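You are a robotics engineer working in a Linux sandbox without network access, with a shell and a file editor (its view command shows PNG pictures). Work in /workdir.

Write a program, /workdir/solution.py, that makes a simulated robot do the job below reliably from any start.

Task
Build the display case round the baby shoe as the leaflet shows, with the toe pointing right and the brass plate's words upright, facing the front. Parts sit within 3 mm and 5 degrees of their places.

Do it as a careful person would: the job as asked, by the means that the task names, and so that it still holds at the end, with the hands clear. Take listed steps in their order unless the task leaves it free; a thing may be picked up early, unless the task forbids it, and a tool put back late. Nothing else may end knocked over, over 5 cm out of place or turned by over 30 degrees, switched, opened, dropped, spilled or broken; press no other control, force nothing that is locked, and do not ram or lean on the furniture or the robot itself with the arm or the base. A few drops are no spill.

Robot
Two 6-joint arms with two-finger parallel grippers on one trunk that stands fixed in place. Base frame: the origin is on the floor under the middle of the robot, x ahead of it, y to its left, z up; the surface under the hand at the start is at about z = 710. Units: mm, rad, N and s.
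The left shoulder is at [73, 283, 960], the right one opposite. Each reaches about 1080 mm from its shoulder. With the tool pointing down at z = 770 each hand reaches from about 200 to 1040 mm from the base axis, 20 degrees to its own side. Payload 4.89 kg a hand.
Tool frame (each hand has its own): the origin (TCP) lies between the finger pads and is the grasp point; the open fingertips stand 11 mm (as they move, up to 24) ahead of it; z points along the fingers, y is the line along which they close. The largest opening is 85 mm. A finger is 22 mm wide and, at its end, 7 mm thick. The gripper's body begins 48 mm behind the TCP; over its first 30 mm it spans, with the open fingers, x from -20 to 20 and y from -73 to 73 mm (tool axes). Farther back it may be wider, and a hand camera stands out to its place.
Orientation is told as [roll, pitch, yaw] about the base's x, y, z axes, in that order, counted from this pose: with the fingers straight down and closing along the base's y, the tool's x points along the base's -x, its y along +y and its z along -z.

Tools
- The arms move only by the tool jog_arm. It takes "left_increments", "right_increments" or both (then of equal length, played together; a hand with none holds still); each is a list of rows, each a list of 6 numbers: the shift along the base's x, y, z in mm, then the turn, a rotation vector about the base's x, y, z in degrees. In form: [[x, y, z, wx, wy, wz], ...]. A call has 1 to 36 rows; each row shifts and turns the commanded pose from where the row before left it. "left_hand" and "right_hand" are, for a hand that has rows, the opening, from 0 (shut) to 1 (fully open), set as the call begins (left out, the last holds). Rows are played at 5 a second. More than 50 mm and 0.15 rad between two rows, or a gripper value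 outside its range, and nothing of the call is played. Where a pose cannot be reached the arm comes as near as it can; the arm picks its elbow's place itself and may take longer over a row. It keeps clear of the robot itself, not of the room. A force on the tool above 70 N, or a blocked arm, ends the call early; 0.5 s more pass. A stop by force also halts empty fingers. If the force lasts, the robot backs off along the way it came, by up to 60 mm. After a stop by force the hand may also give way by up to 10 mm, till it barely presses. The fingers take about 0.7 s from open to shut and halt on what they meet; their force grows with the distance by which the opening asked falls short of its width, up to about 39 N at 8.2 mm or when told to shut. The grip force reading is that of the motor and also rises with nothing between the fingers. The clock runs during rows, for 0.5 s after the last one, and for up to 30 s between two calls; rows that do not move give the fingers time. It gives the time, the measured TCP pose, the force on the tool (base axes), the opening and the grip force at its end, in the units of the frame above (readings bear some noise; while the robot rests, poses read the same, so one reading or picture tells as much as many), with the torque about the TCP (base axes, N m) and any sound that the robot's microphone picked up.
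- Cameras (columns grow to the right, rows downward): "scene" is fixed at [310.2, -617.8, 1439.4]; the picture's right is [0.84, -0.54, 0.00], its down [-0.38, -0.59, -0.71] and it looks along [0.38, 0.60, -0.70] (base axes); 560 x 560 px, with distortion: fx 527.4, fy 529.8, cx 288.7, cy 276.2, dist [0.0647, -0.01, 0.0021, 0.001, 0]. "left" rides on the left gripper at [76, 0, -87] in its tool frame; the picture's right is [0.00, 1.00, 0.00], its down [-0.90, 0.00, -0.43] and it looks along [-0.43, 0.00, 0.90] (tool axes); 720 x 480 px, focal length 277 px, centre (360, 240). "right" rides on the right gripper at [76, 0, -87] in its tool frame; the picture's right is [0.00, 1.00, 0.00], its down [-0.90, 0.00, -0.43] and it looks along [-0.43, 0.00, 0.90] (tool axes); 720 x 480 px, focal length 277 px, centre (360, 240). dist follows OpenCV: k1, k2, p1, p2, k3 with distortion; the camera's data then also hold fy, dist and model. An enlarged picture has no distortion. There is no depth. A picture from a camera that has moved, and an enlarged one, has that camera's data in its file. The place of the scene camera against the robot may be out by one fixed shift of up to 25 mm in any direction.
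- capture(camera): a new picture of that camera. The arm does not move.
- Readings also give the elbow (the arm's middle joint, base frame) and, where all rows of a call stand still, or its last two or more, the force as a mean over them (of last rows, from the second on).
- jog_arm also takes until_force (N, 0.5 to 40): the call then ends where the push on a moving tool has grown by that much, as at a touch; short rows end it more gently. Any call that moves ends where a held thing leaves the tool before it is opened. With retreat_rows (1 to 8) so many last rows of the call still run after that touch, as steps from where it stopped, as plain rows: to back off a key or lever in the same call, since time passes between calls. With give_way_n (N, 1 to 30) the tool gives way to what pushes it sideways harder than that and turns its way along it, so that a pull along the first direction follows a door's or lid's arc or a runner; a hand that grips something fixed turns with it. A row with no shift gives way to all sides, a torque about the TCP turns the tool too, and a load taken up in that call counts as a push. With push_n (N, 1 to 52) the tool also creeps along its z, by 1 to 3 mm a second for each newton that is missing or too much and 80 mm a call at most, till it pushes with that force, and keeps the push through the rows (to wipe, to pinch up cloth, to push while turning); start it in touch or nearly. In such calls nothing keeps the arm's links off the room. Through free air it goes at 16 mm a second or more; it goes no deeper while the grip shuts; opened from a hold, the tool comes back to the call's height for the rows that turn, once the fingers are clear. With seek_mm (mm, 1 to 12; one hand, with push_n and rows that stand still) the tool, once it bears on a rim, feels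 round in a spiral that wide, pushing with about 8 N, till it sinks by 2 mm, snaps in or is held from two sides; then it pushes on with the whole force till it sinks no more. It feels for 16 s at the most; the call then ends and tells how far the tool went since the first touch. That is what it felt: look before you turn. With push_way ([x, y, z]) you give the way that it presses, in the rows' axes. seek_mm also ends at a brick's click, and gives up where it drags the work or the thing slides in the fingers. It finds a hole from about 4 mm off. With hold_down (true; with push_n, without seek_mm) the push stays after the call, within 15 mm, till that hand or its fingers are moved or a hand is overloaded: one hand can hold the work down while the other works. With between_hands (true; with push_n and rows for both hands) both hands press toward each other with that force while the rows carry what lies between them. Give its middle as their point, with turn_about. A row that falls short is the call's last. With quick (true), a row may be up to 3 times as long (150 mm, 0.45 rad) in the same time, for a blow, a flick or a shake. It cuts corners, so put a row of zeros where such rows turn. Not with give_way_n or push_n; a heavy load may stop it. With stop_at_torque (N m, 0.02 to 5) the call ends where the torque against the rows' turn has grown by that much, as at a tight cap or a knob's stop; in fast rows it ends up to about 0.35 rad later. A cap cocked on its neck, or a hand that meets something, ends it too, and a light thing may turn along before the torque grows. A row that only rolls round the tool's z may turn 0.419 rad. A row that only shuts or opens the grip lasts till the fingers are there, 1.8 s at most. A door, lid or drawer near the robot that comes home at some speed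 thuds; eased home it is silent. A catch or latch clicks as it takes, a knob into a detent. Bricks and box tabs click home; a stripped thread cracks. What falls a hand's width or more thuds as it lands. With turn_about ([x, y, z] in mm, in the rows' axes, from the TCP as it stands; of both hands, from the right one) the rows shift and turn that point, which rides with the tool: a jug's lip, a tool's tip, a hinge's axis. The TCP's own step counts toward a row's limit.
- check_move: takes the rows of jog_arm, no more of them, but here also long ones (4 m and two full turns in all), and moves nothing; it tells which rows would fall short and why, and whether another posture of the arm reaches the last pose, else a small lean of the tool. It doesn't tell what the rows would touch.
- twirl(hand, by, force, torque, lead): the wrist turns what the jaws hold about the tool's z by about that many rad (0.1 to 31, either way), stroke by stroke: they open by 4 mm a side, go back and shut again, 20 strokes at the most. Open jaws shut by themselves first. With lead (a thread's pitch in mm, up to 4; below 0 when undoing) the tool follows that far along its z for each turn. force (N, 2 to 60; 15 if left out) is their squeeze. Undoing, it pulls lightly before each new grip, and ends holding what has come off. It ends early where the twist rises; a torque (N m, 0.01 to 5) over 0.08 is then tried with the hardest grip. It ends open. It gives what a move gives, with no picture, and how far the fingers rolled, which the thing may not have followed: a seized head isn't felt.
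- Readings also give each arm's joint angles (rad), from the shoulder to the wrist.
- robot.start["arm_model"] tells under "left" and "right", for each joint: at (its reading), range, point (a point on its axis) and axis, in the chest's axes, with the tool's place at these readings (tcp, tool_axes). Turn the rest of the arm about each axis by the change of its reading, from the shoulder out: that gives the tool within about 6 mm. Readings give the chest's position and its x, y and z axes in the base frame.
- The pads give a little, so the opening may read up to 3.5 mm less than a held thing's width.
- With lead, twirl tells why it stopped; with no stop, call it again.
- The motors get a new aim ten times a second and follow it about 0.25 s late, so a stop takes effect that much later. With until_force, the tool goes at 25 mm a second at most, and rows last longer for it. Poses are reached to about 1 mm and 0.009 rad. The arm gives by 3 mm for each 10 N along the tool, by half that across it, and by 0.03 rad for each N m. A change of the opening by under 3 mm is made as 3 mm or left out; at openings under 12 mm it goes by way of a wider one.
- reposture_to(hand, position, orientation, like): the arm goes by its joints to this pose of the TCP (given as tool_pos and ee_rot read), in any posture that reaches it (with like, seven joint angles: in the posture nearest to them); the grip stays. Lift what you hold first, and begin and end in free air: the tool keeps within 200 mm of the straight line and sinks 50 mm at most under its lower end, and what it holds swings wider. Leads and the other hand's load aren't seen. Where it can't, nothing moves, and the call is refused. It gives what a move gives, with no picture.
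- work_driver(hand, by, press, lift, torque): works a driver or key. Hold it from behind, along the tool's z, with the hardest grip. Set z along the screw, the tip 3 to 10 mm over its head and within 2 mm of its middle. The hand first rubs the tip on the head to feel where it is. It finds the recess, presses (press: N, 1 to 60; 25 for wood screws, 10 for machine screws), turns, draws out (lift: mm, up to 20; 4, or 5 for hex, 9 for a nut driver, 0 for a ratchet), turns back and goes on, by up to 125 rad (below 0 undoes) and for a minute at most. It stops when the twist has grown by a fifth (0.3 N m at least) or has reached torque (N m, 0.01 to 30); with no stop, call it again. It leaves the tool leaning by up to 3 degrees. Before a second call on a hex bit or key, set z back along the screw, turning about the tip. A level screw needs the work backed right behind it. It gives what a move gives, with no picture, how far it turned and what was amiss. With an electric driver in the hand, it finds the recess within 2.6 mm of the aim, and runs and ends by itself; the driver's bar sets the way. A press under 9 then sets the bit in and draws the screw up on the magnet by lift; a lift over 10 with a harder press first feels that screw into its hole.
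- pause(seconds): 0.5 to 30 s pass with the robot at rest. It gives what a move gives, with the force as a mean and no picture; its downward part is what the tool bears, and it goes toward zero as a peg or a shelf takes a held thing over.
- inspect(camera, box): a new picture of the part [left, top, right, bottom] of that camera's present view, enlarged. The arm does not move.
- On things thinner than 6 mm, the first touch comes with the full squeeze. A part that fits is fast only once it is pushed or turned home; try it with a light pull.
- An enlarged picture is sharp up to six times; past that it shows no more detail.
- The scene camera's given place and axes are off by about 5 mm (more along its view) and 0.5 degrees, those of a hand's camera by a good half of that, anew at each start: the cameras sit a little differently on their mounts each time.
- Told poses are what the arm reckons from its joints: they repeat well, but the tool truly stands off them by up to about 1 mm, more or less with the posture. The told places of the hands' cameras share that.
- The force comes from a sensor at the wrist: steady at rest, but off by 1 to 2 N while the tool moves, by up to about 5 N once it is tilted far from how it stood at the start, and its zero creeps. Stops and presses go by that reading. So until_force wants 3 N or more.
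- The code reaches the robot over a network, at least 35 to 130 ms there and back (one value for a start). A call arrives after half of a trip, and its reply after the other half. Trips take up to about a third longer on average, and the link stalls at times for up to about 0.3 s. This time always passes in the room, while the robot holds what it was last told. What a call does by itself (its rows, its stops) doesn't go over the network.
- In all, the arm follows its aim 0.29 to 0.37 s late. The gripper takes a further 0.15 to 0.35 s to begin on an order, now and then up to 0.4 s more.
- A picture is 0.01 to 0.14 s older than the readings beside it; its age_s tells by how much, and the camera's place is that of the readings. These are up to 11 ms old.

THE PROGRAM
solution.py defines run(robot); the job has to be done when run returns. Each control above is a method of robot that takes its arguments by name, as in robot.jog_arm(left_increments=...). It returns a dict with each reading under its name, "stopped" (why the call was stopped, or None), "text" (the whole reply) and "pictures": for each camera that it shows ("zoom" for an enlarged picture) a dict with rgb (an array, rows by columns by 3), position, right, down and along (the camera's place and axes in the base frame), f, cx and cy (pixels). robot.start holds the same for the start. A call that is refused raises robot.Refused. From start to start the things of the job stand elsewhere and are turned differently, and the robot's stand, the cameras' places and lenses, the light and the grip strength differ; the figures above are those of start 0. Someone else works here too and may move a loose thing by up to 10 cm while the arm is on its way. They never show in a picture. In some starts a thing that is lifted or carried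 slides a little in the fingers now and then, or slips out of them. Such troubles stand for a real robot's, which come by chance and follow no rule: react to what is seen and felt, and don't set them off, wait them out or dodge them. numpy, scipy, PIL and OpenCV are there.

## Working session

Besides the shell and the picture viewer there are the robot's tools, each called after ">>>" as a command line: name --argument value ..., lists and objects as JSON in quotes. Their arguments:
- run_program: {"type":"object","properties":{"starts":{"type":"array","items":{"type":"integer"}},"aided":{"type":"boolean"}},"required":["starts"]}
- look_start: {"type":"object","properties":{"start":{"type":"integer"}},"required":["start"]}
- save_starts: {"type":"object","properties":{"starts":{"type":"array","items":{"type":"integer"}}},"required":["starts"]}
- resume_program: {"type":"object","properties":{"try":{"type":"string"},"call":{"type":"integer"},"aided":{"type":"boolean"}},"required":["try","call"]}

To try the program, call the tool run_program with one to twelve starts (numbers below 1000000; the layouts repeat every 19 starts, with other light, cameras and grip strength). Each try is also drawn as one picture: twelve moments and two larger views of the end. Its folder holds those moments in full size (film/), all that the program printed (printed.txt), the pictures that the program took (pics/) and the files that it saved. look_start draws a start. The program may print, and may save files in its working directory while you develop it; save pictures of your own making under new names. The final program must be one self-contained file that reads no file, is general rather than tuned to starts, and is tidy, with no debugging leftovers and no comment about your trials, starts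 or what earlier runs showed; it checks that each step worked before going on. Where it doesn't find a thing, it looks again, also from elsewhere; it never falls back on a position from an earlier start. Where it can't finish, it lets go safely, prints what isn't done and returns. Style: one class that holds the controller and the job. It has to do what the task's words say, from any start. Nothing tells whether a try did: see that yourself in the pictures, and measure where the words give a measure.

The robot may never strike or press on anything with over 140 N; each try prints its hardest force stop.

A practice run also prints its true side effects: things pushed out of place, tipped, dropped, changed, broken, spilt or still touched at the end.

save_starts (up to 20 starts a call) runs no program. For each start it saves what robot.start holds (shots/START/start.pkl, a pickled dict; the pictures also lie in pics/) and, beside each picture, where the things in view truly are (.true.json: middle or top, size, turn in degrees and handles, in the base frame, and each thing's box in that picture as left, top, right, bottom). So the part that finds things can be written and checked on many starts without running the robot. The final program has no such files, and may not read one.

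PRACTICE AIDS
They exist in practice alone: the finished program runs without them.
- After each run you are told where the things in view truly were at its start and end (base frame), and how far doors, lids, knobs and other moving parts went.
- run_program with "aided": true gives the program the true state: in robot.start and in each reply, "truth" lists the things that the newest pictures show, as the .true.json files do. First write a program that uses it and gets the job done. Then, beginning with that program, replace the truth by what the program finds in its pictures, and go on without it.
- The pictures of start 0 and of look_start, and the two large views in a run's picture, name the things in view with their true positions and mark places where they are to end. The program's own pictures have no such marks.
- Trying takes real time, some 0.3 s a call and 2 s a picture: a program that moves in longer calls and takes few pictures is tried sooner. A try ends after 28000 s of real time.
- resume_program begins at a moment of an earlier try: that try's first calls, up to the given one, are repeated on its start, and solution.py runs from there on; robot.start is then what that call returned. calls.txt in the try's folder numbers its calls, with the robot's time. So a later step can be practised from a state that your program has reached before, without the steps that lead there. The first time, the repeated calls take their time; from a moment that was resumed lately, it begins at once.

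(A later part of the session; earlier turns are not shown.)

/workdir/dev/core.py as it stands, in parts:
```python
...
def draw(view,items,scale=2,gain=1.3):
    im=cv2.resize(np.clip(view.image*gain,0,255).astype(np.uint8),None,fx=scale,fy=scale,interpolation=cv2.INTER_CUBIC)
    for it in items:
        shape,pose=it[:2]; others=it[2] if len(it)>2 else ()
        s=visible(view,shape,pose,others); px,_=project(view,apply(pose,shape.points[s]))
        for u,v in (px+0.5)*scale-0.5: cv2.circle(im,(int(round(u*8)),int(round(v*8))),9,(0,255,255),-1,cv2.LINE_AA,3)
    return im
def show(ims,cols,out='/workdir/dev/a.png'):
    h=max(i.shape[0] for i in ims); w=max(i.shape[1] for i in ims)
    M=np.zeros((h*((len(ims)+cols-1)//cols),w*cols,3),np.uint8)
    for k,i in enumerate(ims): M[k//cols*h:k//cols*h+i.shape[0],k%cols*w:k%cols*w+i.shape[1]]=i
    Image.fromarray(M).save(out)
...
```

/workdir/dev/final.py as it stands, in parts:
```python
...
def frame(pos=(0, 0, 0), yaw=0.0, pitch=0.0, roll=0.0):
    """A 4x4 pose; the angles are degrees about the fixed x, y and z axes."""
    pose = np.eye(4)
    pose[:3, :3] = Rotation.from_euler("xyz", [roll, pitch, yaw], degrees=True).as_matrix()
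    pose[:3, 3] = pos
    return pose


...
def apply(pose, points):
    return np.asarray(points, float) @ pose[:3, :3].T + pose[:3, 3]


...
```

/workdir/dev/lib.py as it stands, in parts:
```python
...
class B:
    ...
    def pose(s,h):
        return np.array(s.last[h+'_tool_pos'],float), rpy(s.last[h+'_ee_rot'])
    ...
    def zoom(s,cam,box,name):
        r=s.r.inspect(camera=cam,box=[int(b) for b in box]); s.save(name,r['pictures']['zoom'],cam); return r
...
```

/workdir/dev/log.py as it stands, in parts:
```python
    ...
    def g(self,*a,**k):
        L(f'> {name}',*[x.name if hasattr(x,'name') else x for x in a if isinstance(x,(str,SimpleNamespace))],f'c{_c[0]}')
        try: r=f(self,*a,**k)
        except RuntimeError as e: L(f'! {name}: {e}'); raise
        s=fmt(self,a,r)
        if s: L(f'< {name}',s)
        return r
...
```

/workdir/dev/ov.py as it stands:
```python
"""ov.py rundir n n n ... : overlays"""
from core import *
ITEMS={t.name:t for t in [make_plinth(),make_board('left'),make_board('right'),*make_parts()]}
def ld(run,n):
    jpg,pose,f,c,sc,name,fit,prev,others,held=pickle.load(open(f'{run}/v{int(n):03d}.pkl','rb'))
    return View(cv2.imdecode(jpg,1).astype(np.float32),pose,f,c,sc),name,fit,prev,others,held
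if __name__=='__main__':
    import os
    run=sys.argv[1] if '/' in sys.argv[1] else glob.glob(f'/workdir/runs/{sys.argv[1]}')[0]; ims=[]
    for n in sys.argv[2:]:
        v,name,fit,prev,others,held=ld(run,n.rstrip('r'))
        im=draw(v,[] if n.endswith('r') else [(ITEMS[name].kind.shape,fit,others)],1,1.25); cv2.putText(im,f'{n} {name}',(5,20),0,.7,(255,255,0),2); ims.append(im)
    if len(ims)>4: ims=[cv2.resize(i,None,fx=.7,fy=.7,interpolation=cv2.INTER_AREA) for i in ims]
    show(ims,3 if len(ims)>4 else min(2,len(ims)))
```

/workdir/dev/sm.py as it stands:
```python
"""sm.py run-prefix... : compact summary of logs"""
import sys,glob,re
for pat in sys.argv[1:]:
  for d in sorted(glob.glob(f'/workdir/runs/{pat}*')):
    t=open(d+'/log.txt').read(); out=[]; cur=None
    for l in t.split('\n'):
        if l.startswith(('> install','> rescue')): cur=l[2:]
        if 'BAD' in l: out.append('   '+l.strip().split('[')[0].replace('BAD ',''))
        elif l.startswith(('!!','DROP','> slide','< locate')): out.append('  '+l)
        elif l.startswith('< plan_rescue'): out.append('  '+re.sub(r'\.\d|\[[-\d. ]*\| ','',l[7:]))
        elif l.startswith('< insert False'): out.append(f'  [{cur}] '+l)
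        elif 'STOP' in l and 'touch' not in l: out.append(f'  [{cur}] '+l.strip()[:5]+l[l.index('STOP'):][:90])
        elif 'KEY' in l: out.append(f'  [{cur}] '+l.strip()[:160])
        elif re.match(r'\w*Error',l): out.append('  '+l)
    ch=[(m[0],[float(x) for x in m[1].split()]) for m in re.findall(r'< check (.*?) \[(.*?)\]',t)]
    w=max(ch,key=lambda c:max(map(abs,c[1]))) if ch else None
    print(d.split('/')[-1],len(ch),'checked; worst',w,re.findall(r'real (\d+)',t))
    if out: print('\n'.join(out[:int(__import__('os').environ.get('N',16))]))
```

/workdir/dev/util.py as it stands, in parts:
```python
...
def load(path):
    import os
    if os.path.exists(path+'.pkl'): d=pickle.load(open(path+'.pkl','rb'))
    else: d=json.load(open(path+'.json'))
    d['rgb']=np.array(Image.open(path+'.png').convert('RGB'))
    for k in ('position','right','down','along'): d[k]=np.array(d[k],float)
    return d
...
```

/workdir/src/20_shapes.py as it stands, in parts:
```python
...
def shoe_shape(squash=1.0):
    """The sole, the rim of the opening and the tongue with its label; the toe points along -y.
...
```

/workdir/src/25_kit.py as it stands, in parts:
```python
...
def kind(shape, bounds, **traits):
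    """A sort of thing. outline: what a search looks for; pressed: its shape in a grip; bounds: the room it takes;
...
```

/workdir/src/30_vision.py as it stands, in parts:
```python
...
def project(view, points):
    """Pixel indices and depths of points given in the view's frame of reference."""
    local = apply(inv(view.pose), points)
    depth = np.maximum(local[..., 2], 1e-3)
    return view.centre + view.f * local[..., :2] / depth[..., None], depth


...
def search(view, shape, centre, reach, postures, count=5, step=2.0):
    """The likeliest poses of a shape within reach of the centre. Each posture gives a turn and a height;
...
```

>>> run_program --starts '[112,114,115,118,119,122,126,127,130,131]' --aided true

```text
start 112: the program ran to its end; ended at 879 s after 496 calls; force stops 0; side effects: none; picture: runs/022_start112/film.png
truly, at the start (base frame, mm): stone plinth middle [742.0, -76.0, 727.0], turned -92.0 degrees; felt pad middle [606.0, 181.0, 727.0], turned -92.0 degrees; baby shoe middle [618.0, -260.0, 743.0], turned -166.0 degrees; corner post middle [680.0, 304.0, 768.0], turned -92.0 degrees; corner post middle [678.0, 244.0, 768.0], turned -92.0 degrees; corner post middle [676.0, 184.0, 768.0], turned -92.0 degrees; corner post middle [674.0, 124.0, 768.0], turned -92.0 degrees; back panel middle [843.0, 228.0, 767.0], turned -92.0 degrees; long pane middle [793.0, 230.0, 767.0], turned -92.0 degrees; short pane middle [744.0, 271.0, 767.0], turned -92.0 degrees; short pane middle [740.0, 151.0, 767.0], turned -92.0 degrees; case lid middle [768.0, -352.0, 741.0], turned -88.0 degrees; brass plate middle [575.0, -430.0, 734.0], turned -88.0 degrees; case lid board middle [688.0, -355.0, 722.0], turned -88.0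 degrees; pane board middle [717.0, 212.0, 722.0], turned -92.0 degrees; right desk drawer middle [643.0, -235.0, 615.0], slid to 0.0 (shut 0.0, open 260.0)
truly, at the end (base frame, mm): stone plinth middle [742.0, -76.0, 727.0], turned -92.0 degrees; felt pad middle [750.0, -76.0, 743.0], turned -92.0 degrees; baby shoe middle [749.0, -76.0, 777.0], turned -92.0 degrees; corner post middle [702.0, 13.0, 784.0], turned -91.0 degrees; corner post middle [697.0, -163.0, 784.0], turned -92.0 degrees; corner post middle [803.0, 10.0, 784.0], turned -92.0 degrees; corner post middle [797.0, -166.0, 784.0], turned -92.0 degrees; back panel middle [799.0, -78.0, 783.0], turned -92.0 degrees; long pane middle [700.0, -75.0, 783.0], turned -92.0 degrees; short pane middle [753.0, 12.0, 783.0], turned -2.0 degrees; short pane middle [747.0, -165.0, 783.0], turned -2.0 degrees; case lid middle [750.0, -77.0, 845.0], turned -92.0 degrees; brass plate middle [672.0, -74.0, 750.0], turned -92.0 degrees; case lid board middle [688.0, -355.0, 722.0], turned -88.0 degrees
truly, parts that move: right desk drawer slides from 0 (shut) to 260 (open) mm: 0 at the start, 0 to 0 on the way, 0 at the end; left desk drawer slides from 0 (shut) to 260 (open) mm: 0 at the start, 0 to 0 on the way, 0 at the end

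start 114: the program ran to its end; ended at 782 s after 405 calls; force stops 0; side effects: none; picture: runs/022_start114/film.png
truly, at the start (base frame, mm): stone plinth middle [769.0, 0.0, 727.0], turned -89.0 degrees; felt pad middle [586.0, 251.0, 727.0], turned -89.0 degrees; baby shoe middle [595.0, -200.0, 743.0], turned 103.0 degrees; corner post middle [654.0, 377.0, 768.0], turned -89.0 degrees; corner post middle [655.0, 317.0, 768.0], turned -89.0 degrees; corner post middle [656.0, 257.0, 768.0], turned -89.0 degrees; corner post middle [657.0, 197.0, 768.0], turned -89.0 degrees; back panel middle [820.0, 309.0, 767.0], turned -89.0 degrees; long pane middle [770.0, 309.0, 767.0], turned -89.0 degrees; short pane middle [719.0, 348.0, 767.0], turned -89.0 degrees; short pane middle [721.0, 228.0, 767.0], turned -89.0 degrees; case lid middle [762.0, -262.0, 741.0], turned -80.0 degrees; brass plate middle [581.0, -363.0, 734.0], turned -80.0 degrees; pane board middle [695.0, 287.0, 722.0], turned -89.0 degrees; case lid board middle [683.0, -275.0, 722.0], turned -80.0 degrees; black tin lid middle [782.0, 476.0, 727.0], turned -100.0 degrees
truly, at the end (base frame, mm): stone plinth middle [769.0, 0.0, 727.0], turned -89.0 degrees; felt pad middle [777.0, 0.0, 743.0], turned -89.0 degrees; baby shoe middle [778.0, 0.0, 777.0], turned -89.0 degrees; corner post middle [727.0, 88.0, 784.0], turned -89.0 degrees; corner post middle [729.0, -88.0, 784.0], turned -89.0 degrees; corner post middle [827.0, 89.0, 784.0], turned -89.0 degrees; corner post middle [829.0, -88.0, 784.0], turned -89.0 degrees; back panel middle [827.0, 0.0, 783.0], turned -89.0 degrees; long pane middle [728.0, 0.0, 783.0], turned -89.0 degrees; short pane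 middle [777.0, 89.0, 783.0], turned 0.0 degrees; short pane middle [779.0, -88.0, 783.0], turned 0.0 degrees; case lid middle [778.0, 0.0, 845.0], turned -89.0 degrees; brass plate middle [699.0, -1.0, 750.0], turned -89.0 degrees; bar of soap middle [745.0, 618.0, 734.0], turned -95.0 degrees; soap dish middle [745.0, 618.0, 722.0], turned -95.0 degrees
truly, parts that move: right desk drawer slides from 0 (shut) to 260 (open) mm: 0 at the start, 0 to 0 on the way, 0 at the end; left desk drawer slides from 0 (shut) to 260 (open) mm: 0 at the start, 0 to 0 on the way, 0 at the end

start 115: the program ran to its end; ended at 1015 s after 530 calls; force stops 0; side effects: none; picture: runs/022_start115/film.png
truly, at the start (base frame, mm): stone plinth middle [906.0, 45.0, 727.0], turned -94.0 degrees; felt pad middle [717.0, 285.0, 727.0], turned -84.0 degrees; baby shoe middle [789.0, -156.0, 743.0], turned 26.0 degrees; corner post middle [774.0, 416.0, 768.0], turned -84.0 degrees; corner post middle [780.0, 357.0, 768.0], turned -84.0 degrees; corner post middle [786.0, 297.0, 768.0], turned -84.0 degrees; corner post middle [793.0, 237.0, 768.0], turned -84.0 degrees; back panel middle [945.0, 364.0, 767.0], turned -84.0 degrees; long pane middle [895.0, 359.0, 767.0], turned -84.0 degrees; short pane middle [841.0, 393.0, 767.0], turned -84.0 degrees; short pane middle [854.0, 274.0, 767.0], turned -84.0 degrees; case lid middle [940.0, -225.0, 741.0], turned -85.0 degrees; brass plate middle [752.0, -310.0, 734.0], turned -85.0 degrees; pane board middle [823.0, 331.0, 722.0], turned -84.0 degrees; black tin lid middle [890.0, 536.0, 727.0], turned -71.0 degrees; black polish tin middle [890.0, 536.0, 719.0], turned -71.0 degrees
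truly, at the end (base frame, mm): stone plinth middle [805.0, 52.0, 727.0], turned -93.0 degrees; felt pad middle [813.0, 52.0, 743.0], turned -93.0 degrees; baby shoe middle [813.0, 51.0, 777.0], turned -94.0 degrees; corner post middle [768.0, 142.0, 784.0], turned -94.0 degrees; corner post middle [757.0, -33.0, 784.0], turned -93.0 degrees; corner post middle [868.0, 136.0, 784.0], turned -93.0 degrees; corner post middle [857.0, -39.0, 784.0], turned -94.0 degrees; back panel middle [863.0, 48.0, 783.0], turned -93.0 degrees; long pane middle [762.0, 54.0, 783.0], turned -93.0 degrees; short pane middle [818.0, 139.0, 783.0], turned -3.0 degrees; short pane middle [807.0, -37.0, 783.0], turned -3.0 degrees; case lid middle [813.0, 52.0, 845.0], turned -94.0 degrees; brass plate middle [735.0, 56.0, 750.0], turned -93.0 degrees
truly, parts that move: right desk drawer slides from 0 (shut) to 260 (open) mm: 0 at the start, 0 to 0 on the way, 0 at the end; left desk drawer slides from 0 (shut) to 260 (open) mm: 0 at the start, 0 to 0 on the way, 0 at the end

start 118: the program ran to its end; ended at 876 s after 465 calls; force stops 0; side effects: none; picture: runs/022_start118/film.png
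truly, at the start (base frame, mm): stone plinth middle [756.0, -40.0, 727.0], turned -88.0 degrees; felt pad middle [601.0, 213.0, 727.0], turned -88.0 degrees; baby shoe middle [635.0, -277.0, 743.0], turned -2.0 degrees; corner post middle [668.0, 340.0, 768.0], turned -88.0 degrees; corner post middle [669.0, 280.0, 768.0], turned -88.0 degrees; corner post middle [671.0, 220.0, 768.0], turned -88.0 degrees; corner post middle [673.0, 160.0, 768.0], turned -88.0 degrees; back panel middle [835.0, 275.0, 767.0], turned -88.0 degrees; long pane middle [785.0, 273.0, 767.0], turned -88.0 degrees; short pane middle [734.0, 312.0, 767.0], turned -88.0 degrees; short pane middle [737.0, 192.0, 767.0], turned -88.0 degrees; case lid middle [789.0, -294.0, 741.0], turned -83.0 degrees; brass plate middle [604.0, -388.0, 734.0], turned -83.0 degrees; pane board middle [710.0, 251.0, 722.0], turned -88.0 degrees; case lid board middle [710.0, -304.0, 722.0], turned -83.0 degrees; black tin lid middle [779.0, 455.0, 727.0], turned -61.0 degrees
truly, at the end (base frame, mm): stone plinth middle [756.0, -40.0, 727.0], turned -88.0 degrees; felt pad middle [763.0, -40.0, 743.0], turned -88.0 degrees; baby shoe middle [764.0, -40.0, 777.0], turned -88.0 degrees; corner post middle [711.0, 46.0, 784.0], turned -88.0 degrees; corner post middle [717.0, -130.0, 784.0], turned -88.0 degrees; corner post middle [811.0, 50.0, 784.0], turned -89.0 degrees; corner post middle [817.0, -126.0, 784.0], turned -88.0 degrees; back panel middle [814.0, -38.0, 783.0], turned -88.0 degrees; long pane middle [714.0, -42.0, 783.0], turned -88.0 degrees; short pane middle [761.0, 48.0, 783.0], turned 2.0 degrees; short pane middle [767.0, -129.0, 783.0], turned 2.0 degrees; case lid middle [764.0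, -40.0, 845.0], turned -88.0 degrees; brass plate middle [686.0, -43.0, 750.0], turned -88.0 degrees
truly, parts that move: right desk drawer slides from 0 (shut) to 260 (open) mm: 0 at the start, 0 to 0 on the way, 0 at the end; left desk drawer slides from 0 (shut) to 260 (open) mm: 0 at the start, 0 to 0 on the way, 0 at the end

start 119: the program ran to its end; ended at 792 s after 421 calls; force stops 0; side effects: none; picture: runs/022_start119/film.png
truly, at the start (base frame, mm): stone plinth middle [817.0, -20.0, 727.0], turned -85.0 degrees; felt pad middle [668.0, 240.0, 727.0], turned -92.0 degrees; baby shoe middle [705.0, -254.0, 743.0], turned -66.0 degrees; corner post middle [742.0, 363.0, 768.0], turned -92.0 degrees; corner post middle [740.0, 303.0, 768.0], turned -92.0 degrees; corner post middle [738.0, 243.0, 768.0], turned -92.0 degrees; corner post middle [736.0, 183.0, 768.0], turned -92.0 degrees; back panel middle [905.0, 287.0, 767.0], turned -92.0 degrees; long pane middle [855.0, 289.0, 767.0], turned -92.0 degrees; short pane middle [806.0, 331.0, 767.0], turned -92.0 degrees; short pane middle [802.0, 211.0, 767.0], turned -92.0 degrees; case lid middle [834.0, -291.0, 741.0], turned -90.0 degrees; brass plate middle [639.0, -361.0, 734.0], turned -90.0 degrees; case lid board middle [754.0, -291.0, 722.0], turned -90.0 degrees; pane board middle [779.0, 271.0, 722.0], turned -92.0 degrees; right desk drawer middle [706.0, -176.0, 615.0], slid to 0.0 (shut 0.0, open 260.0)
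truly, at the end (base frame, mm): stone plinth middle [807.0, -21.0, 727.0], turned -85.0 degrees; felt pad middle [814.0, -21.0, 743.0], turned -85.0 degrees; baby shoe middle [815.0, -20.0, 777.0], turned -86.0 degrees; corner post middle [757.0, 63.0, 784.0], turned -85.0 degrees; corner post middle [773.0, -113.0, 784.0], turned -85.0 degrees; corner post middle [857.0, 71.0, 784.0], turned -85.0 degrees; corner post middle [872.0, -104.0, 784.0], turned -86.0 degrees; back panel middle [864.0, -17.0, 783.0], turned -85.0 degrees; long pane middle [765.0, -25.0, 783.0], turned -85.0 degrees; short pane middle [808.0, 67.0, 783.0], turned 4.0 degrees; short pane middle [823.0, -108.0, 783.0], turned 5.0 degrees; case lid middle [815.0, -21.0, 845.0], turned -85.0 degrees; brass plate middle [737.0, -27.0, 750.0], turned -85.0 degrees
truly, parts that move: right desk drawer slides from 0 (shut) to 260 (open) mm: 0 at the start, 0 to 0 on the way, 0 at the end; left desk drawer slides from 0 (shut) to 260 (open) mm: 0 at the start, 0 to 0 on the way, 0 at the end

start 122: the program ran to its end; ended at 1035 s after 522 calls; force stops 0; side effects: none; picture: runs/022_start122/film.png
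truly, at the start (base frame, mm): stone plinth middle [820.0, -233.0, 727.0], turned -108.0 degrees; felt pad middle [690.0, 46.0, 727.0], turned -97.0 degrees; baby shoe middle [663.0, -397.0, 743.0], turned 166.0 degrees; corner post middle [774.0, 162.0, 768.0], turned -97.0 degrees; corner post middle [767.0, 102.0, 768.0], turned -97.0 degrees; corner post middle [760.0, 43.0, 768.0], turned -97.0 degrees; corner post middle [753.0, -17.0, 768.0], turned -97.0 degrees; back panel middle [930.0, 73.0, 767.0], turned -97.0 degrees; long pane middle [880.0, 79.0, 767.0], turned -97.0 degrees; short pane middle [835.0, 124.0, 767.0], turned -97.0 degrees; short pane middle [821.0, 5.0, 767.0], turned -97.0 degrees; case lid middle [817.0, -498.0, 741.0], turned -97.0 degrees; brass plate middle [615.0, -545.0, 734.0], turned -97.0 degrees; pane board middle [803.0, 68.0, 722.0], turned -97.0 degrees; case lid board middle [738.0, -488.0, 722.0], turned -97.0 degrees; left desk drawer middle [751.0, 124.0, 615.0], slid to 0.0 (shut 0.0, open 260.0)
truly, at the end (base frame, mm): stone plinth middle [686.0, -190.0, 727.0], turned -108.0 degrees; felt pad middle [694.0, -193.0, 743.0], turned -108.0 degrees; baby shoe middle [694.0, -193.0, 777.0], turned -109.0 degrees; corner post middle [674.0, -93.0, 784.0], turned -108.0 degrees; corner post middle [619.0, -261.0, 784.0], turned -108.0 degrees; corner post middle [769.0, -125.0, 784.0], turned -108.0 degrees; corner post middle [715.0, -292.0, 784.0], turned -107.0 degrees; back panel middle [741.0, -208.0, 783.0], turned -108.0 degrees; long pane middle [646.0, -177.0, 783.0], turned -108.0 degrees; short pane middle [722.0, -110.0, 783.0], turned -18.0 degrees; short pane middle [667.0, -277.0, 783.0], turned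 -18.0 degrees; case lid middle [694.0, -193.0, 845.0], turned -108.0 degrees; brass plate middle [620.0, -169.0, 750.0], turned -108.0 degrees; case lid board middle [738.0, -489.0, 722.0], turned -97.0 degrees
truly, parts that move: left desk drawer slides from 0 (shut) to 260 (open) mm: 0 at the start, 0 to 0 on the way, 0 at the end; right desk drawer slides from 0 (shut) to 260 (open) mm: 0 at the start, 0 to 0 on the way, 0 at the end

start 126: the program ran to its end; ended at 1037 s after 517 calls; force stops 0; side effects: none; picture: runs/022_start126/film.png
truly, at the start (base frame, mm): stone plinth middle [891.0, -45.0, 727.0], turned -94.0 degrees; felt pad middle [775.0, 209.0, 727.0], turned -94.0 degrees; baby shoe middle [775.0, -228.0, 743.0], turned -21.0 degrees; corner post middle [854.0, 329.0, 768.0], turned -94.0 degrees; corner post middle [849.0, 269.0, 768.0], turned -94.0 degrees; corner post middle [845.0, 209.0, 768.0], turned -94.0 degrees; corner post middle [840.0, 149.0, 768.0], turned -94.0 degrees; back panel middle [1013.0, 247.0, 767.0], turned -94.0 degrees; long pane middle [963.0, 250.0, 767.0], turned -94.0 degrees; short pane middle [916.0, 294.0, 767.0], turned -94.0 degrees; short pane middle [907.0, 174.0, 767.0], turned -94.0 degrees; case lid middle [917.0, -309.0, 741.0], turned -92.0 degrees; brass plate middle [720.0, -374.0, 734.0], turned -92.0 degrees; case lid board middle [837.0, -307.0, 722.0], turned -92.0 degrees; pane board middle [887.0, 236.0, 722.0], turned -94.0 degrees; right desk drawer middle [795.0, -209.0, 615.0], slid to 0.0 (shut 0.0, open 260.0)
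truly, at the end (base frame, mm): stone plinth middle [811.0, -40.0, 727.0], turned -94.0 degrees; felt pad middle [819.0, -41.0, 743.0], turned -94.0 degrees; baby shoe middle [820.0, -42.0, 777.0], turned -95.0 degrees; corner post middle [776.0, 51.0, 784.0], turned -96.0 degrees; corner post middle [762.0, -124.0, 784.0], turned -94.0 degrees; corner post middle [876.0, 43.0, 784.0], turned -94.0 degrees; corner post middle [863.0, -133.0, 784.0], turned -94.0 degrees; back panel middle [869.0, -45.0, 783.0], turned -94.0 degrees; long pane middle [769.0, -37.0, 783.0], turned -94.0 degrees; short pane middle [826.0, 46.0, 783.0], turned -5.0 degrees; short pane middle [813.0, -129.0, 783.0], turned -5.0 degrees; case lid middle [819.0, -40.0, 845.0], turned -94.0 degrees; brass plate middle [741.0, -35.0, 750.0], turned -94.0 degrees
truly, parts that move: right desk drawer slides from 0 (shut) to 260 (open) mm: 0 at the start, 0 to 0 on the way, 0 at the end; left desk drawer slides from 0 (shut) to 260 (open) mm: 0 at the start, 0 to 0 on the way, 0 at the end

start 127: the program ran to its end; ended at 956 s after 495 calls; force stops 0; side effects: none; picture: runs/022_start127/film.png
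truly, at the start (base frame, mm): stone plinth middle [832.0, -152.0, 727.0], turned -92.0 degrees; felt pad middle [706.0, 98.0, 727.0], turned -92.0 degrees; baby shoe middle [718.0, -377.0, 743.0], turned 115.0 degrees; corner post middle [781.0, 220.0, 768.0], turned -92.0 degrees; corner post middle [779.0, 160.0, 768.0], turned -92.0 degrees; corner post middle [777.0, 100.0, 768.0], turned -92.0 degrees; corner post middle [774.0, 40.0, 768.0], turned -92.0 degrees; back panel middle [943.0, 144.0, 767.0], turned -92.0 degrees; long pane middle [893.0, 146.0, 767.0], turned -92.0 degrees; short pane middle [845.0, 188.0, 767.0], turned -92.0 degrees; short pane middle [840.0, 68.0, 767.0], turned -92.0 degrees; case lid middle [859.0, -422.0, 741.0], turned -90.0 degrees; brass plate middle [664.0, -492.0, 734.0], turned -90.0 degrees; pane board middle [818.0, 129.0, 722.0], turned -92.0 degrees; black tin lid middle [888.0, 324.0, 727.0], turned -117.0 degrees; case lid board middle [779.0, -422.0, 722.0], turned -90.0 degrees
truly, at the end (base frame, mm): stone plinth middle [702.0, -148.0, 727.0], turned -92.0 degrees; felt pad middle [710.0, -149.0, 743.0], turned -92.0 degrees; baby shoe middle [709.0, -148.0, 777.0], turned -92.0 degrees; corner post middle [664.0, -58.0, 784.0], turned -92.0 degrees; corner post middle [656.0, -234.0, 784.0], turned -92.0 degrees; corner post middle [763.0, -62.0, 784.0], turned -93.0 degrees; corner post middle [757.0, -238.0, 784.0], turned -92.0 degrees; back panel middle [759.0, -150.0, 783.0], turned -92.0 degrees; long pane middle [660.0, -146.0, 783.0], turned -92.0 degrees; short pane middle [714.0, -60.0, 783.0], turned -2.0 degrees; short pane middle [707.0, -237.0, 783.0], turned -2.0 degrees; case lid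 middle [710.0, -148.0, 845.0], turned -92.0 degrees; brass plate middle [632.0, -145.0, 750.0], turned -92.0 degrees
truly, parts that move: right desk drawer slides from 0 (shut) to 260 (open) mm: 0 at the start, 0 to 0 on the way, 0 at the end; left desk drawer slides from 0 (shut) to 260 (open) mm: 0 at the start, 0 to 0 on the way, 0 at the end

start 130: the program ran to its end; ended at 1602 s after 848 calls; force stops 0; side effects: none; picture: runs/022_start130/film.png
truly, at the start (base frame, mm): stone plinth middle [786.0, -151.0, 727.0], turned -98.0 degrees; felt pad middle [677.0, 114.0, 727.0], turned -97.0 degrees; baby shoe middle [645.0, -355.0, 743.0], turned -77.0 degrees; corner post middle [761.0, 230.0, 768.0], turned -97.0 degrees; corner post middle [754.0, 170.0, 768.0], turned -97.0 degrees; corner post middle [747.0, 111.0, 768.0], turned -97.0 degrees; corner post middle [740.0, 51.0, 768.0], turned -97.0 degrees; back panel middle [917.0, 141.0, 767.0], turned -97.0 degrees; long pane middle [867.0, 147.0, 767.0], turned -97.0 degrees; short pane middle [822.0, 193.0, 767.0], turned -97.0 degrees; short pane middle [808.0, 73.0, 767.0], turned -97.0 degrees; case lid middle [789.0, -430.0, 741.0], turned -92.0 degrees; brass plate middle [591.0, -493.0, 734.0], turned -92.0 degrees; case lid board middle [709.0, -427.0, 722.0], turned -92.0 degrees; pane board middle [791.0, 136.0, 722.0], turned -97.0 degrees; right desk drawer middle [680.0, -304.0, 615.0], slid to 0.0 (shut 0.0, open 260.0)
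truly, at the end (base frame, mm): stone plinth middle [726.0, -144.0, 727.0], turned -98.0 degrees; felt pad middle [734.0, -145.0, 743.0], turned -98.0 degrees; baby shoe middle [733.0, -144.0, 777.0], turned -98.0 degrees; corner post middle [697.0, -51.0, 784.0], turned -98.0 degrees; corner post middle [671.0, -225.0, 784.0], turned -98.0 degrees; corner post middle [796.0, -65.0, 784.0], turned -98.0 degrees; corner post middle [770.0, -240.0, 784.0], turned -98.0 degrees; back panel middle [783.0, -153.0, 783.0], turned -98.0 degrees; long pane middle [684.0, -138.0, 783.0], turned -98.0 degrees; short pane middle [747.0, -58.0, 783.0], turned -8.0 degrees; short pane middle [721.0, -233.0, 783.0], turned -8.0 degrees; case lid middle [734.0, -145.0, 845.0], turned -99.0 degrees; brass plate middle [656.0, -134.0, 750.0], turned -99.0 degrees; case lid board middle [709.0, -427.0, 722.0], turned -92.0 degrees
truly, parts that move: right desk drawer slides from 0 (shut) to 260 (open) mm: 0 at the start, 0 to 0 on the way, 0 at the end; left desk drawer slides from 0 (shut) to 260 (open) mm: 0 at the start, 0 to 0 on the way, 0 at the end

start 131: the program ran to its end; ended at 547 s after 336 calls; force stops 0; side effects: none; picture: runs/022_start131/film.png
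truly, at the start (base frame, mm): stone plinth middle [742.0, -76.0, 727.0], turned -92.0 degrees; felt pad middle [606.0, 181.0, 727.0], turned -92.0 degrees; baby shoe middle [618.0, -260.0, 743.0], turned -166.0 degrees; corner post middle [680.0, 304.0, 768.0], turned -92.0 degrees; corner post middle [678.0, 244.0, 768.0], turned -92.0 degrees; corner post middle [676.0, 184.0, 768.0], turned -92.0 degrees; corner post middle [674.0, 124.0, 768.0], turned -92.0 degrees; back panel middle [843.0, 228.0, 767.0], turned -92.0 degrees; long pane middle [793.0, 230.0, 767.0], turned -92.0 degrees; short pane middle [744.0, 271.0, 767.0], turned -92.0 degrees; short pane middle [740.0, 151.0, 767.0], turned -92.0 degrees; case lid middle [768.0, -352.0, 741.0], turned -88.0 degrees; brass plate middle [575.0, -430.0, 734.0], turned -88.0 degrees; pane board middle [717.0, 212.0, 722.0], turned -92.0 degrees; black tin lid middle [820.0, 401.0, 727.0], turned -84.0 degrees; black polish tin middle [820.0, 401.0, 719.0], turned -84.0 degrees
truly, at the end (base frame, mm): stone plinth middle [742.0, -76.0, 727.0], turned -92.0 degrees; felt pad middle [750.0, -77.0, 743.0], turned -92.0 degrees; baby shoe middle [618.0, -260.0, 743.0], turned -166.0 degrees; corner post middle [680.0, 304.0, 768.0], turned -92.0 degrees; corner post middle [678.0, 244.0, 768.0], turned -92.0 degrees; corner post middle [676.0, 184.0, 768.0], turned -92.0 degrees; corner post middle [674.0, 124.0, 768.0], turned -92.0 degrees; back panel middle [843.0, 228.0, 767.0], turned -92.0 degrees; long pane middle [793.0, 230.0, 767.0], turned -92.0 degrees; short pane middle [744.0, 271.0, 767.0], turned -92.0 degrees; short pane middle [740.0, 151.0, 767.0], turned -92.0 degrees; case lid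 middle [768.0, -352.0, 741.0], turned -88.0 degrees; brass plate middle [575.0, -430.0, 734.0], turned -88.0 degrees; case lid board middle [688.0, -355.0, 722.0], turned -88.0 degrees
truly, parts that move: right desk drawer slides from 0 (shut) to 260 (open) mm: 0 at the start, 0 to 0 on the way, 0 at the end; left desk drawer slides from 0 (shut) to 260 (open) mm: 0 at the start, 0 to 0 on the way, 0 at the end
Not fitted: brass plate, baby shoe, back right post, back left post, front right post, front left post, long pane, back panel, right pane, left pane, lid. Last trouble: the brass plate is not where it should be.
```

```bash
cd /workdir/dev; N=14 python sm.py 022; cat > t_true.py <<'E'
import re,glob,sys,collections,numpy as np
np.set_printoptions(suppress=True,precision=2,linewidth=200)
H=collections.defaultdict(list); G=collections.defaultdict(list)
vec=lambda l:np.array(re.search(r'\[(.*?)\]',l)[1].split(),float)
for run in sorted(glob.glob(f'/workdir/runs/{sys.argv[1]}_*')):
    cur=None
    for l in open(run+'/log.txt'):
        if l.startswith('> install'): cur=' '.join(l.split()[2:-1])
        if l.startswith('!!') or l.startswith('> rescue'): cur=None
        if 'hover miss' in l: m=vec(l)
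        if cur and 'TRUE hover' in l: H[cur].append(np.r_[(vec(l)-m)[:2],float(l.split('yaw')[1].split()[0]),float(l.split()[-1]),g[:2]])
        if cur and 'guides' in l: g=vec(l); G[cur,l.split()[1]].append([float(re.search(r's=(\S+)',l)[1]),float(re.search(r'n=(\S+)',l)[1]),*g])
for k,v in H.items(): v=np.array(v); print(k,len(v),'err mean',v[:,:4].mean(0),'sd',v[:,:4].std(0),' | without guides',(v[:,:2]-v[:,4:]).mean(0),(v[:,:2]-v[:,4:]).std(0))
for k,v in G.items(): v=np.array(v); print(k,'min s,n',v[:,:2].min(0),'mean',v[:,2:].mean(0),'sd',v[:,2:].std(0))
E
python t_true.py 022; grep -h "TRUE.*shoe" ../runs/022*/log.txt | paste - - - | sed 's/TRUE//g; s/baby shoe//g' | cut -c1-200
```

```text
022_start112 12 checked; worst ('baby shoe', [-1.17, 0.69, 0.1, 0.0, 0.03, -0.24]) ['2357']
  !! c135 the baby shoe sits off its place
  < locate True [746.7 -76.5 753.1 | y-2.0 t0.1] fitted=False
  [install right pane c380] < insert False [  1.87  -0.54 101.65]
022_start114 12 checked; worst ('brass plate', [-0.0, 0.14, -1.03, -0.04, -0.01, -0.03]) ['2162']
022_start115 12 checked; worst ('left pane', [-0.29, 0.15, 1.55, -0.06, -0.04, -0.01]) ['2624']
   #11 baby shoe s=0.34 n=131 p=0.44 
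   #28 baby shoe s=0.36 n=135 p=0.37 
   #29 baby shoe s=0.41 n=157 p=0.39 
   #30 baby shoe s=0.44 n=148 p=0.39 
   #31 baby shoe s=0.31 n=159 p=0.44 
  < locate False  fitted=False
  < locate False  fitted=False
  < locate False  fitted=False
  < locate False  fitted=False
  < locate True [788.6 -157.3 721.3 | y117.3 t0.4] fitted=False
  [install brass plate c171] < insert False [0.17 0.23 3.89]
  [install back left post c280] < insert False [-0.18  0.13  7.3 ]
022_start118 12 checked; worst ('long pane', [-0.05, -0.25, 1.97, -0.14, -0.29, -0.0]) ['2298']
  !! c136 the baby shoe sits off its place
  < locate True [767.4 -41.1 752.2 | y1.2 t0.1] fitted=False
022_start119 12 checked; worst ('long pane', [-0.25, -0.54, 2.39, -0.24, -0.32, 0.06]) ['2181']
022_start122 12 checked; worst ('baby shoe', [-0.07, -0.02, 0.11, -0.01, 0.01, -1.19]) ['2614']
  > slide_board left c268
  [install lid c401] c412 STOP row 7 (right hand): the held thing left the tool
  !! c412 the way of the lid was cut short
  < locate True [795.7 -444.4 724.3 | y-9.0 t5.4] fitted=False
  < locate True [695.3 -193.1 733.3 | y-18.0 t2.6] fitted=True
  > slide_board left c510
022_start126 12 checked; worst ('baby shoe', [1.14, -0.58, 0.09, 0.01, 0.02, -0.79]) ['2662']
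   #45 baby shoe s=0.10 n=122 p=0.10 
  !! c122 the baby shoe is not where it should be
  < locate True [758.7 -290.6 717.7 | y70.3 t0.3] fitted=False
  > slide_board left c301
  > slide_board left c347
  > slide_board left c495
  > slide_board left c506
022_start127 12 checked; worst ('felt pad', [-0.98, 0.18, 0.6, -0.12, -0.09, -0.19]) ['2447']
   #45 baby shoe s=0.07 n=96 p=0.07 
  !! c121 the baby shoe is not where it should be
  < locate True [695.2 -428.8 718.1 | y-139.4 t0.3] fitted=False
  < locate True [721.6 -148.9 734.0 | y-2.8 t1.7] fitted=True
022_start130 11 checked; worst ('felt pad', [-1.28, 0.43, 0.34, -0.11, -0.11, -0.26]) ['3688']
  [install baby shoe c116] c126 STOP row 7 (right hand): the held thing left the tool
  !! c126 the way of the baby shoe was cut short
  < locate True [652.9 -337.5 718.1 | y10.5 t0.5] fitted=False
  < locate True [733.6 -145.9 733.2 | y-8.3 t1.7] fitted=True
  !! c242 the baby shoe sits off its place
  < locate True [737.8 -145.9 752.2 | y-10.4 t0.2] fitted=False
  !! c329 the baby shoe sits off its place
  < locate True [737.7 -145.6 752.3 | y-9.7 t0.2] fitted=False
   #181 left pane s=0.62 n=60 p=0.50 
  !! c655 the left pane is not where it should be
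  < locate True [747.5 -58.0 735.1 | y81.8 t0.2] fitted=True
  [install lid c696] c706 STOP row 6 (right hand): the held thing left the tool
  !! c706 the way of the lid was cut short
  < locate True [784.0 -408.3 722.8 | y176.9 t0.2] fitted=False
022_start131 1 checked; worst ('felt pad', [-0.39, 0.24, 0.53, -0.08, -0.15, -0.35]) ['1234']
   #34 brass plate s=1.00 n=86 p=0.13 
  !! c75 the brass plate is not where it should be
  < locate True [575.4 -429.6 718.1 | y2.0 t0.2] fitted=False
   #52 brass plate s=0.99 n=86 p=0.18 
  !! c127 the brass plate is not where it should be
  < locate True [575.4 -429.9 718.3 | y1.8 t0.7] fitted=False
   #70 brass plate s=1.00 n=87 p=0.21 
  !! c179 the brass plate is not where it should be
  < locate True [575.5 -429.6 718.1 | y2.0 t0.3] fitted=False
   #88 brass plate s=0.96 n=96 p=0.20 
  !! c231 the brass plate is not where it should be
  < locate True [575.4 -429.6 718.2 | y2.0 t0.3] fitted=False
   #106 brass plate s=1.00 n=86 p=0.22 
  !! c283 the brass plate is not where it should be
felt pad 10 err mean [-0.14 -0.42  0.    0.5 ] sd [0.44 0.32 0.45 0.5 ]  | without guides [-0.13 -0.43] [0.45 0.32]
brass plate 10 err mean [-0.04  0.16 -0.3   0.2 ] sd [0.5  0.67 0.46 0.4 ]  | without guides [0.01 0.28] [0.49 0.6 ]
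baby shoe 13 err mean [ 0.39 -0.02 -0.38  1.  ] sd [1.54 0.53 0.74 0.68]  | without guides [ 0.42 -0.05] [1.54 0.51]
back right post 9 err mean [-0.56 -0.25 -0.22  0.56] sd [0.77 0.52 0.42 0.5 ]  | without guides [-0.51 -0.16] [0.73 0.56]
back left post 10 err mean [ 0.45 -0.15 -0.1   0.2 ] sd [0.69 0.44 0.3  0.4 ]  | without guides [ 0.45 -0.16] [0.67 0.43]
front right post 9 err mean [-0.18  0.09 -0.11  0.33] sd [0.46 0.52 0.31 0.47]  | without guides [-0.19  0.1 ] [0.48 0.53]
front left post 9 err mean [0.68 0.02 0.11 0.22] sd [0.58 0.41 0.31 0.42]  | without guides [ 0.71 -0.01] [0.56 0.42]
long pane 9 err mean [-0.25 -0.25  0.    2.  ] sd [0.54 0.54 0.   0.  ]  | without guides [-0.4  -0.21] [0.65 0.78]
back panel 9 err mean [-0.07 -0.58 -0.11  2.  ] sd [0.54 0.26 0.31 0.  ]  | without guides [-0.47 -0.4 ] [0.55 0.37]
right pane 10 err mean [-0.42  1.77 -0.2   3.  ] sd [0.61 0.65 0.6  0.  ]  | without guides [-0.18  1.8 ] [0.71 0.73]
left pane 9 err mean [-0.27  0.89 -0.11  3.11] sd [0.98 0.75 0.31 0.31]  | without guides [-0.25  1.08] [0.87 0.79]
lid 9 err mean [ 0.14 -0.11 -0.33  0.11] sd [0.56 0.6  0.47 0.31]  | without guides [0.06 0.09] [0.49 0.57]
('felt pad', 'l') min s,n [ 0.93 47.  ] mean [-0.01 -0.   -0.   -0.02] sd [0.05 0.05 0.01 0.02]
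('brass plate', 'l') min s,n [  0.88 190.  ] mean [ 0.03  0.02  0.   -0.01] sd [0.05 0.08 0.   0.01]
('brass plate', 'r') min s,n [ 0.93 73.  ] mean [-0.05 -0.12  0.    0.02] sd [0.03 0.11 0.   0.04]
('baby shoe', 'l') min s,n [  0.98 274.  ] mean [ 0.03 -0.01 -0.    0.  ] sd [0.06 0.07 0.   0.01]
('baby shoe', 'r') min s,n [  0.94 125.  ] mean [-0.01  0.03 -0.    0.01] sd [0.08 0.05 0.01 0.03]
('back right post', 'l') min s,n [ 0.93 79.  ] mean [-0.06 -0.08  0.   -0.06] sd [0.1  0.06 0.   0.04]
('back left post', 'l') min s,n [ 0.96 74.  ] mean [0.   0.01 0.   0.02] sd [0.04 0.02 0.   0.01]
('front right post', 'l') min s,n [  0.95 105.  ] mean [ 0.01 -0.01  0.    0.04] sd [0.07 0.03 0.   0.03]
('front left post', 'l') min s,n [  0.98 103.  ] mean [-0.03  0.03  0.   -0.  ] sd [0.06 0.06 0.   0.03]
('long pane', 'r') min s,n [  0.94 287.  ] mean [ 0.15 -0.23 -0.01  0.03] sd [0.15 0.22 0.01 0.05]
('long pane', 'l') min s,n [  0.91 182.  ] mean [ 0.15 -0.05 -0.   -0.04] sd [0.21 0.33 0.   0.12]
('back panel', 'r') min s,n [  0.93 278.  ] mean [ 0.05 -0.31 -0.01 -0.03] sd [0.15 0.22 0.01 0.05]
('back panel', 'l') min s,n [  0.93 185.  ] mean [ 0.37 -0.17  0.   -0.1 ] sd [0.14 0.31 0.   0.05]
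('right pane', 'r') min s,n [  0.92 283.  ] mean [-0.52  0.11 -0.01 -0.03] sd [0.2  0.26 0.02 0.15]
('right pane', 'l') min s,n [  0.95 229.  ] mean [-0.23  0.01 -0.    0.04] sd [0.15 0.26 0.01 0.11]
('left pane', 'r') min s,n [  0.91 262.  ] mean [-0.28 -0.1  -0.01 -0.11] sd [0.37 0.21 0.03 0.16]
('left pane', 'l') min s,n [  0.94 219.  ] mean [-0.04 -0.19 -0.   -0.04] sd [0.22 0.23 0.01 0.13]
('lid', 'r') min s,n [ 0.48 42.  ] mean [ 0.04 -0.28  0.   -0.04] sd [0.31 0.28 0.01 0.1 ]
   hover  [-3.    0.17 36.  ] yaw 0.0 tilt 0	   down  [-3.    0.17 33.  ] yaw 0.0 tilt 0	   free  [-3.    0.17 32.  ] yaw 0.0 tilt 0
   hover  [-1.    0.24 35.  ] yaw 1.0 tilt 0	   down  [-1.    0.24 33.  ] yaw 1.0 tilt 0	   free  [-1.    0.24 32.  ] yaw 0.0 tilt 0
   hover  [ 1.   -0.16 35.  ] yaw 0.0 tilt 1	   down  [ 1.   -0.16 33.  ] yaw 0.0 tilt 1	   free  [ 1.   -0.16 32.  ] yaw 0.0 tilt 0
   hover  [ 0.04 -0.58 35.  ] yaw 0.0 tilt 1	   down  [ 0.04 -0.58 33.  ] yaw 0.0 tilt 1	   free  [ 0.04 -0.58 32.  ] yaw -1.0 tilt 0
   hover  [ 2.96 -1.38 35.  ] yaw 0.0 tilt 2	   down  [ 2.96 -1.38 33.  ] yaw 0.0 tilt 2	   free  [ 2.96 -1.38 32.  ] yaw -1.0 tilt 0
   hover  [-0.   -0.28 35.  ] yaw 0.0 tilt 0	   down  [-0.   -0.28 33.  ] yaw 0.0 tilt 0	   free  [-0.   -0.28 32.  ] yaw 0.0 tilt 0
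   hover  [ 0.06  0.3  34.  ] yaw -1.0 tilt 2	   down  [ 0.06  0.3  33.  ] yaw -1.0 tilt 2	   free  [ 0.06  0.3  32.  ] yaw -1.0 tilt 0
   hover  [ 0.54 -0.38 34.  ] yaw -1.0 tilt 1	   down  [ 0.54 -0.38 33.  ] yaw -1.0 tilt 1	   free  [ 0.54 -0.38 32.  ] yaw -1.0 tilt 0
   hover  [ 1.05 -0.37 36.  ] yaw -1.0 tilt 2	   down  [ 1.05 -0.37 33.  ] yaw -1.0 tilt 2	   free  [ 1.12 -1.37 32.  ] yaw -1.0 tilt 0
   hover  [-1.    0.24 35.  ] yaw 0.0 tilt 1	   down  [-1.    0.24 33.  ] yaw 0.0 tilt 0	   free  [-1.    0.24 32.  ] yaw 0.0 tilt 0
   down  [ -54.42 -201.42   -2.  ] yaw 19.0 tilt 0	   free  [ -54.42 -201.42   -2.  ] yaw 19.0 tilt 0	   hover  [ 3.03  0.54 35.  ] yaw -2.0 tilt 1
   down  [ 3.03  0.54 33.  ] yaw -2.0 tilt 1	   free  [ 3.03  0.54 32.  ] yaw -2.0 tilt 0	   hover  [ 3.03  0.54 35.  ] yaw -1.0 tilt 1
   down  [ 3.03  0.54 33.  ] yaw -1.0 tilt 1	   free  [ 3.03  0.54 32.  ] yaw -1.0 tilt 0	   hover  [ 0.06  0.12 35.  ] yaw 0.0 tilt 1
   down  [-0.08  1.11 32.  ] yaw 0.0 tilt 0	   free  [-1.07  0.97 32.  ] yaw 0.0 tilt 0	
```

```bash
cd /workdir/dev; grep -B7 "insert False" ../runs/022_start11[25]/log.txt | cut -c29-200 | grep -v TRUE; grep -h "baby shoe s=" ../runs/022_start112/log.txt ../runs/022_start130/log.txt | grep " 7[67][0-9]\.. |" | cut -c1-140
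```

```text
-> insert c396
-    c397 t=694 l d=[ -6.53  -0.35 -12.14] at [731.3 -164.6 937.8 | y-1.6 t29.0] F [0.0, -1.8, 0.2] w 2.9 
-    c399 t=697 l d=[ 0.53  0.31 -3.83] at [732.8 -163.9 938.4 | y-1.6 t29.0] F [-0.6, -1.9, 0.3] w 2.9 
-    c401 t=700 l d=[-0.87 -0.39 -4.33] at [731.5 -164.6 937.4 | y-1.6 t29.0] F [-0.2, -1.7, 0.7] w 2.9 
-  hover miss [-0.33 -0.31 -0.47]
-    c403 t=702 l d=[ 0.   0.  -6.5] at [731.6 -164.6 933.8 | y-1.6 t29.4] F [-0.7, -2.0, 3.5] w 2.9 
:< insert False [  1.87  -0.54 101.65]

-    c189 t=383 r d=[ -0.68   1.8  -12.59] at [734.6 57.6 793.2 | y86.4 t0.1] F [-0.5, -0.4, -0.1] w 2.8 
-    c191 t=386 r d=[-0.34 -0.04 -4.29] at [734.4 57.5 792.7 | y86.4 t0.1] F [-0.2, 0.0, -0.2] w 2.8 
-    c193 t=388 r d=[-0.24 -0.04 -3.99] at [733.4 57.5 793.1 | y86.4 t0.1] F [-0.1, -0.1, -0.2] w 2.8 
-  hover miss [-0.56  0.14  0.39]
-    c195 t=392 r d=[  0.     0.   -15.89] at [733.9 57.5 784.7 | y86.5 t0.3] F [0.1, -0.3, 0.7] w 2.8 STOP row 15 (right hand): touch
-    c196 t=395 r d=[ 0.    0.   -7.49] at [734.0 57.6 784.6 | y86.4 t0.3] F [-0.8, -0.5, 0.9] w 2.8 STOP row 12 (right hand): touch
:< insert False [0.17 0.23 3.89]

-> insert c292
-    c293 t=566 l d=[ -0.34   0.51 -15.33] at [862.3 137.5 845.9 | y-2.8 t24.8] F [-0.6, -0.3, 0.7] w 18.0 
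-    c295 t=569 l d=[ 0.59 -0.45 -3.71] at [863.0 136.4 845.6 | y-2.8 t24.8] F [-0.7, -0.3, 0.5] w 18.0 
-  hover miss [ 0.11 -0.35 -0.49]
-    c297 t=572 l d=[  0.     0.   -16.01] at [863.0 136.3 840.9 | y-2.9 t24.8] F [-0.5, -0.1, 0.4] w 18.0 STOP row 12 (left hand): touch
-    c298 t=574 l d=[  0.    0.  -11.3] at [862.8 136.7 840.4 | y-2.9 t24.8] F [-0.9, 0.3, 0.0] w 18.0 STOP row 11 (left hand): touch
:< insert False [-0.18  0.13  7.3 ]
  #45 ok  baby shoe s=0.91 n=198 p=0.62 [748.8 -76.5 771.2 | y-3.0 t1.4] [-0.9  0.5  0.2 -1.1  1.1 -1. ]
  #69 ok  baby shoe s=0.87 n=200 p=0.58 [748.3 -76.7 770.7 | y-1.7 t1.7] [-0.8 -0.  -0.  -1.2  1.  -0.2]
  #69 ok  baby shoe s=0.92 n=195 p=0.41 [733.1 -145.6 771.0 | y-5.4 t1.2] [-1.  -0.6  0.6 -1.   0.4  2.8]
  #72 ok  baby shoe s=0.97 n=200 p=0.49 [733.8 -145.1 763.3 | y-8.7 t1.1] [-0.7  0.6 -0.2  0.7  0.6 -0.3]
  #95 ok  baby shoe s=0.95 n=199 p=0.47 [733.8 -145.1 770.5 | y-5.9 t1.1] [-1.2 -0.2  0.1 -0.8  1.1  2.5]
  #98 ok  baby shoe s=0.96 n=197 p=0.50 [733.1 -145.7 764.4 | y-8.3 t0.5] [-0.2 -0.1 -0.1 -0.3  0.4 -0.2]
  #121 ok  baby shoe s=0.85 n=202 p=0.51 [734.0 -145.6 770.1 | y-9.1 t1.6] [-0.4 -0.5  0.1 -1.5  0.5 -0.4]
```

```bash
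cd /workdir/dev; cat > t_shoe.py <<'E'
from ov import *
import re,os
np.set_printoptions(suppress=True,precision=2,linewidth=200)
def cases(pat='022_*'):
  for run in sorted(glob.glob('/workdir/runs/'+pat)):
    lines=open(run+'/log.txt').read().split('\n')
    js=sorted(glob.glob(run+'/pics/*zoom.json'),key=lambda f:int(os.path.basename(f).split('_')[0])); J=[json.load(open(f)) for f in js]
    for i,l in enumerate(lines):
        if l.startswith('> insert') and 'baby shoe s=' in lines[i-1]:
            n=int(re.search(r'#(\d+)',lines[i-1])[1])
            side,name,fit,prev,others,held=ld(run,n); vp,_,pl,_,_,_=ld(run,n-1)
            k=min(range(len(J)),key=lambda k:abs(J[k]['f']-vp.f)+abs(J[k]['cx']-.5-vp.centre[0])+abs(J[k]['cy']-.5-vp.centre[1])+norm(J[k]['position']-vp.pose[:3,3])/10+abs(int(os.path.basename(js[k]).split('_')[0])-int(l.split('c')[-1]))/50)+1
            j=J[k]; own=vp._replace(image=cv2.GaussianBlur(np.array(Image.open(js[k][:-4]+'png').convert('RGB')).astype(np.float32),(0,0),.7),f=j['f'],centre=np.array([j['cx'],j['cy']])-.5)
            vec=lambda l:np.array(re.findall(r'\[([^|]*?)\]',l)[-1].split(),float)
            miss=vec(next(x for x in lines[i:] if x.startswith('< insert'))); fin=vec(next(x for x in lines[i:] if 'baby shoe s=' in x))
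            true=fit@frame((fin[0]-miss[0],fin[1]-miss[1],0),fin[5])
            yield run[-3:],n,own,side,fit,prev,others,held,true
if __name__=='__main__':
    ims=[]
    for r,n,own,side,fit,prev,others,held,true in cases():
        if (r,n) in (('112',45),('130',72)):
            for v in (own,side):
                px=project(v,apply(true,ITEMS['baby shoe'].kind.shape.points))[0]; c=px.mean(0)*2
                im=draw(v,[(shoe_shape(),true,others)],2,1.3); x,y=int(max(c[0]-360,0)),int(max(c[1]-260,0)); ims.append(im[y:y+520,x:x+720])
    show(ims,2)
E
python t_shoe.py
```

```text
(no output)
```

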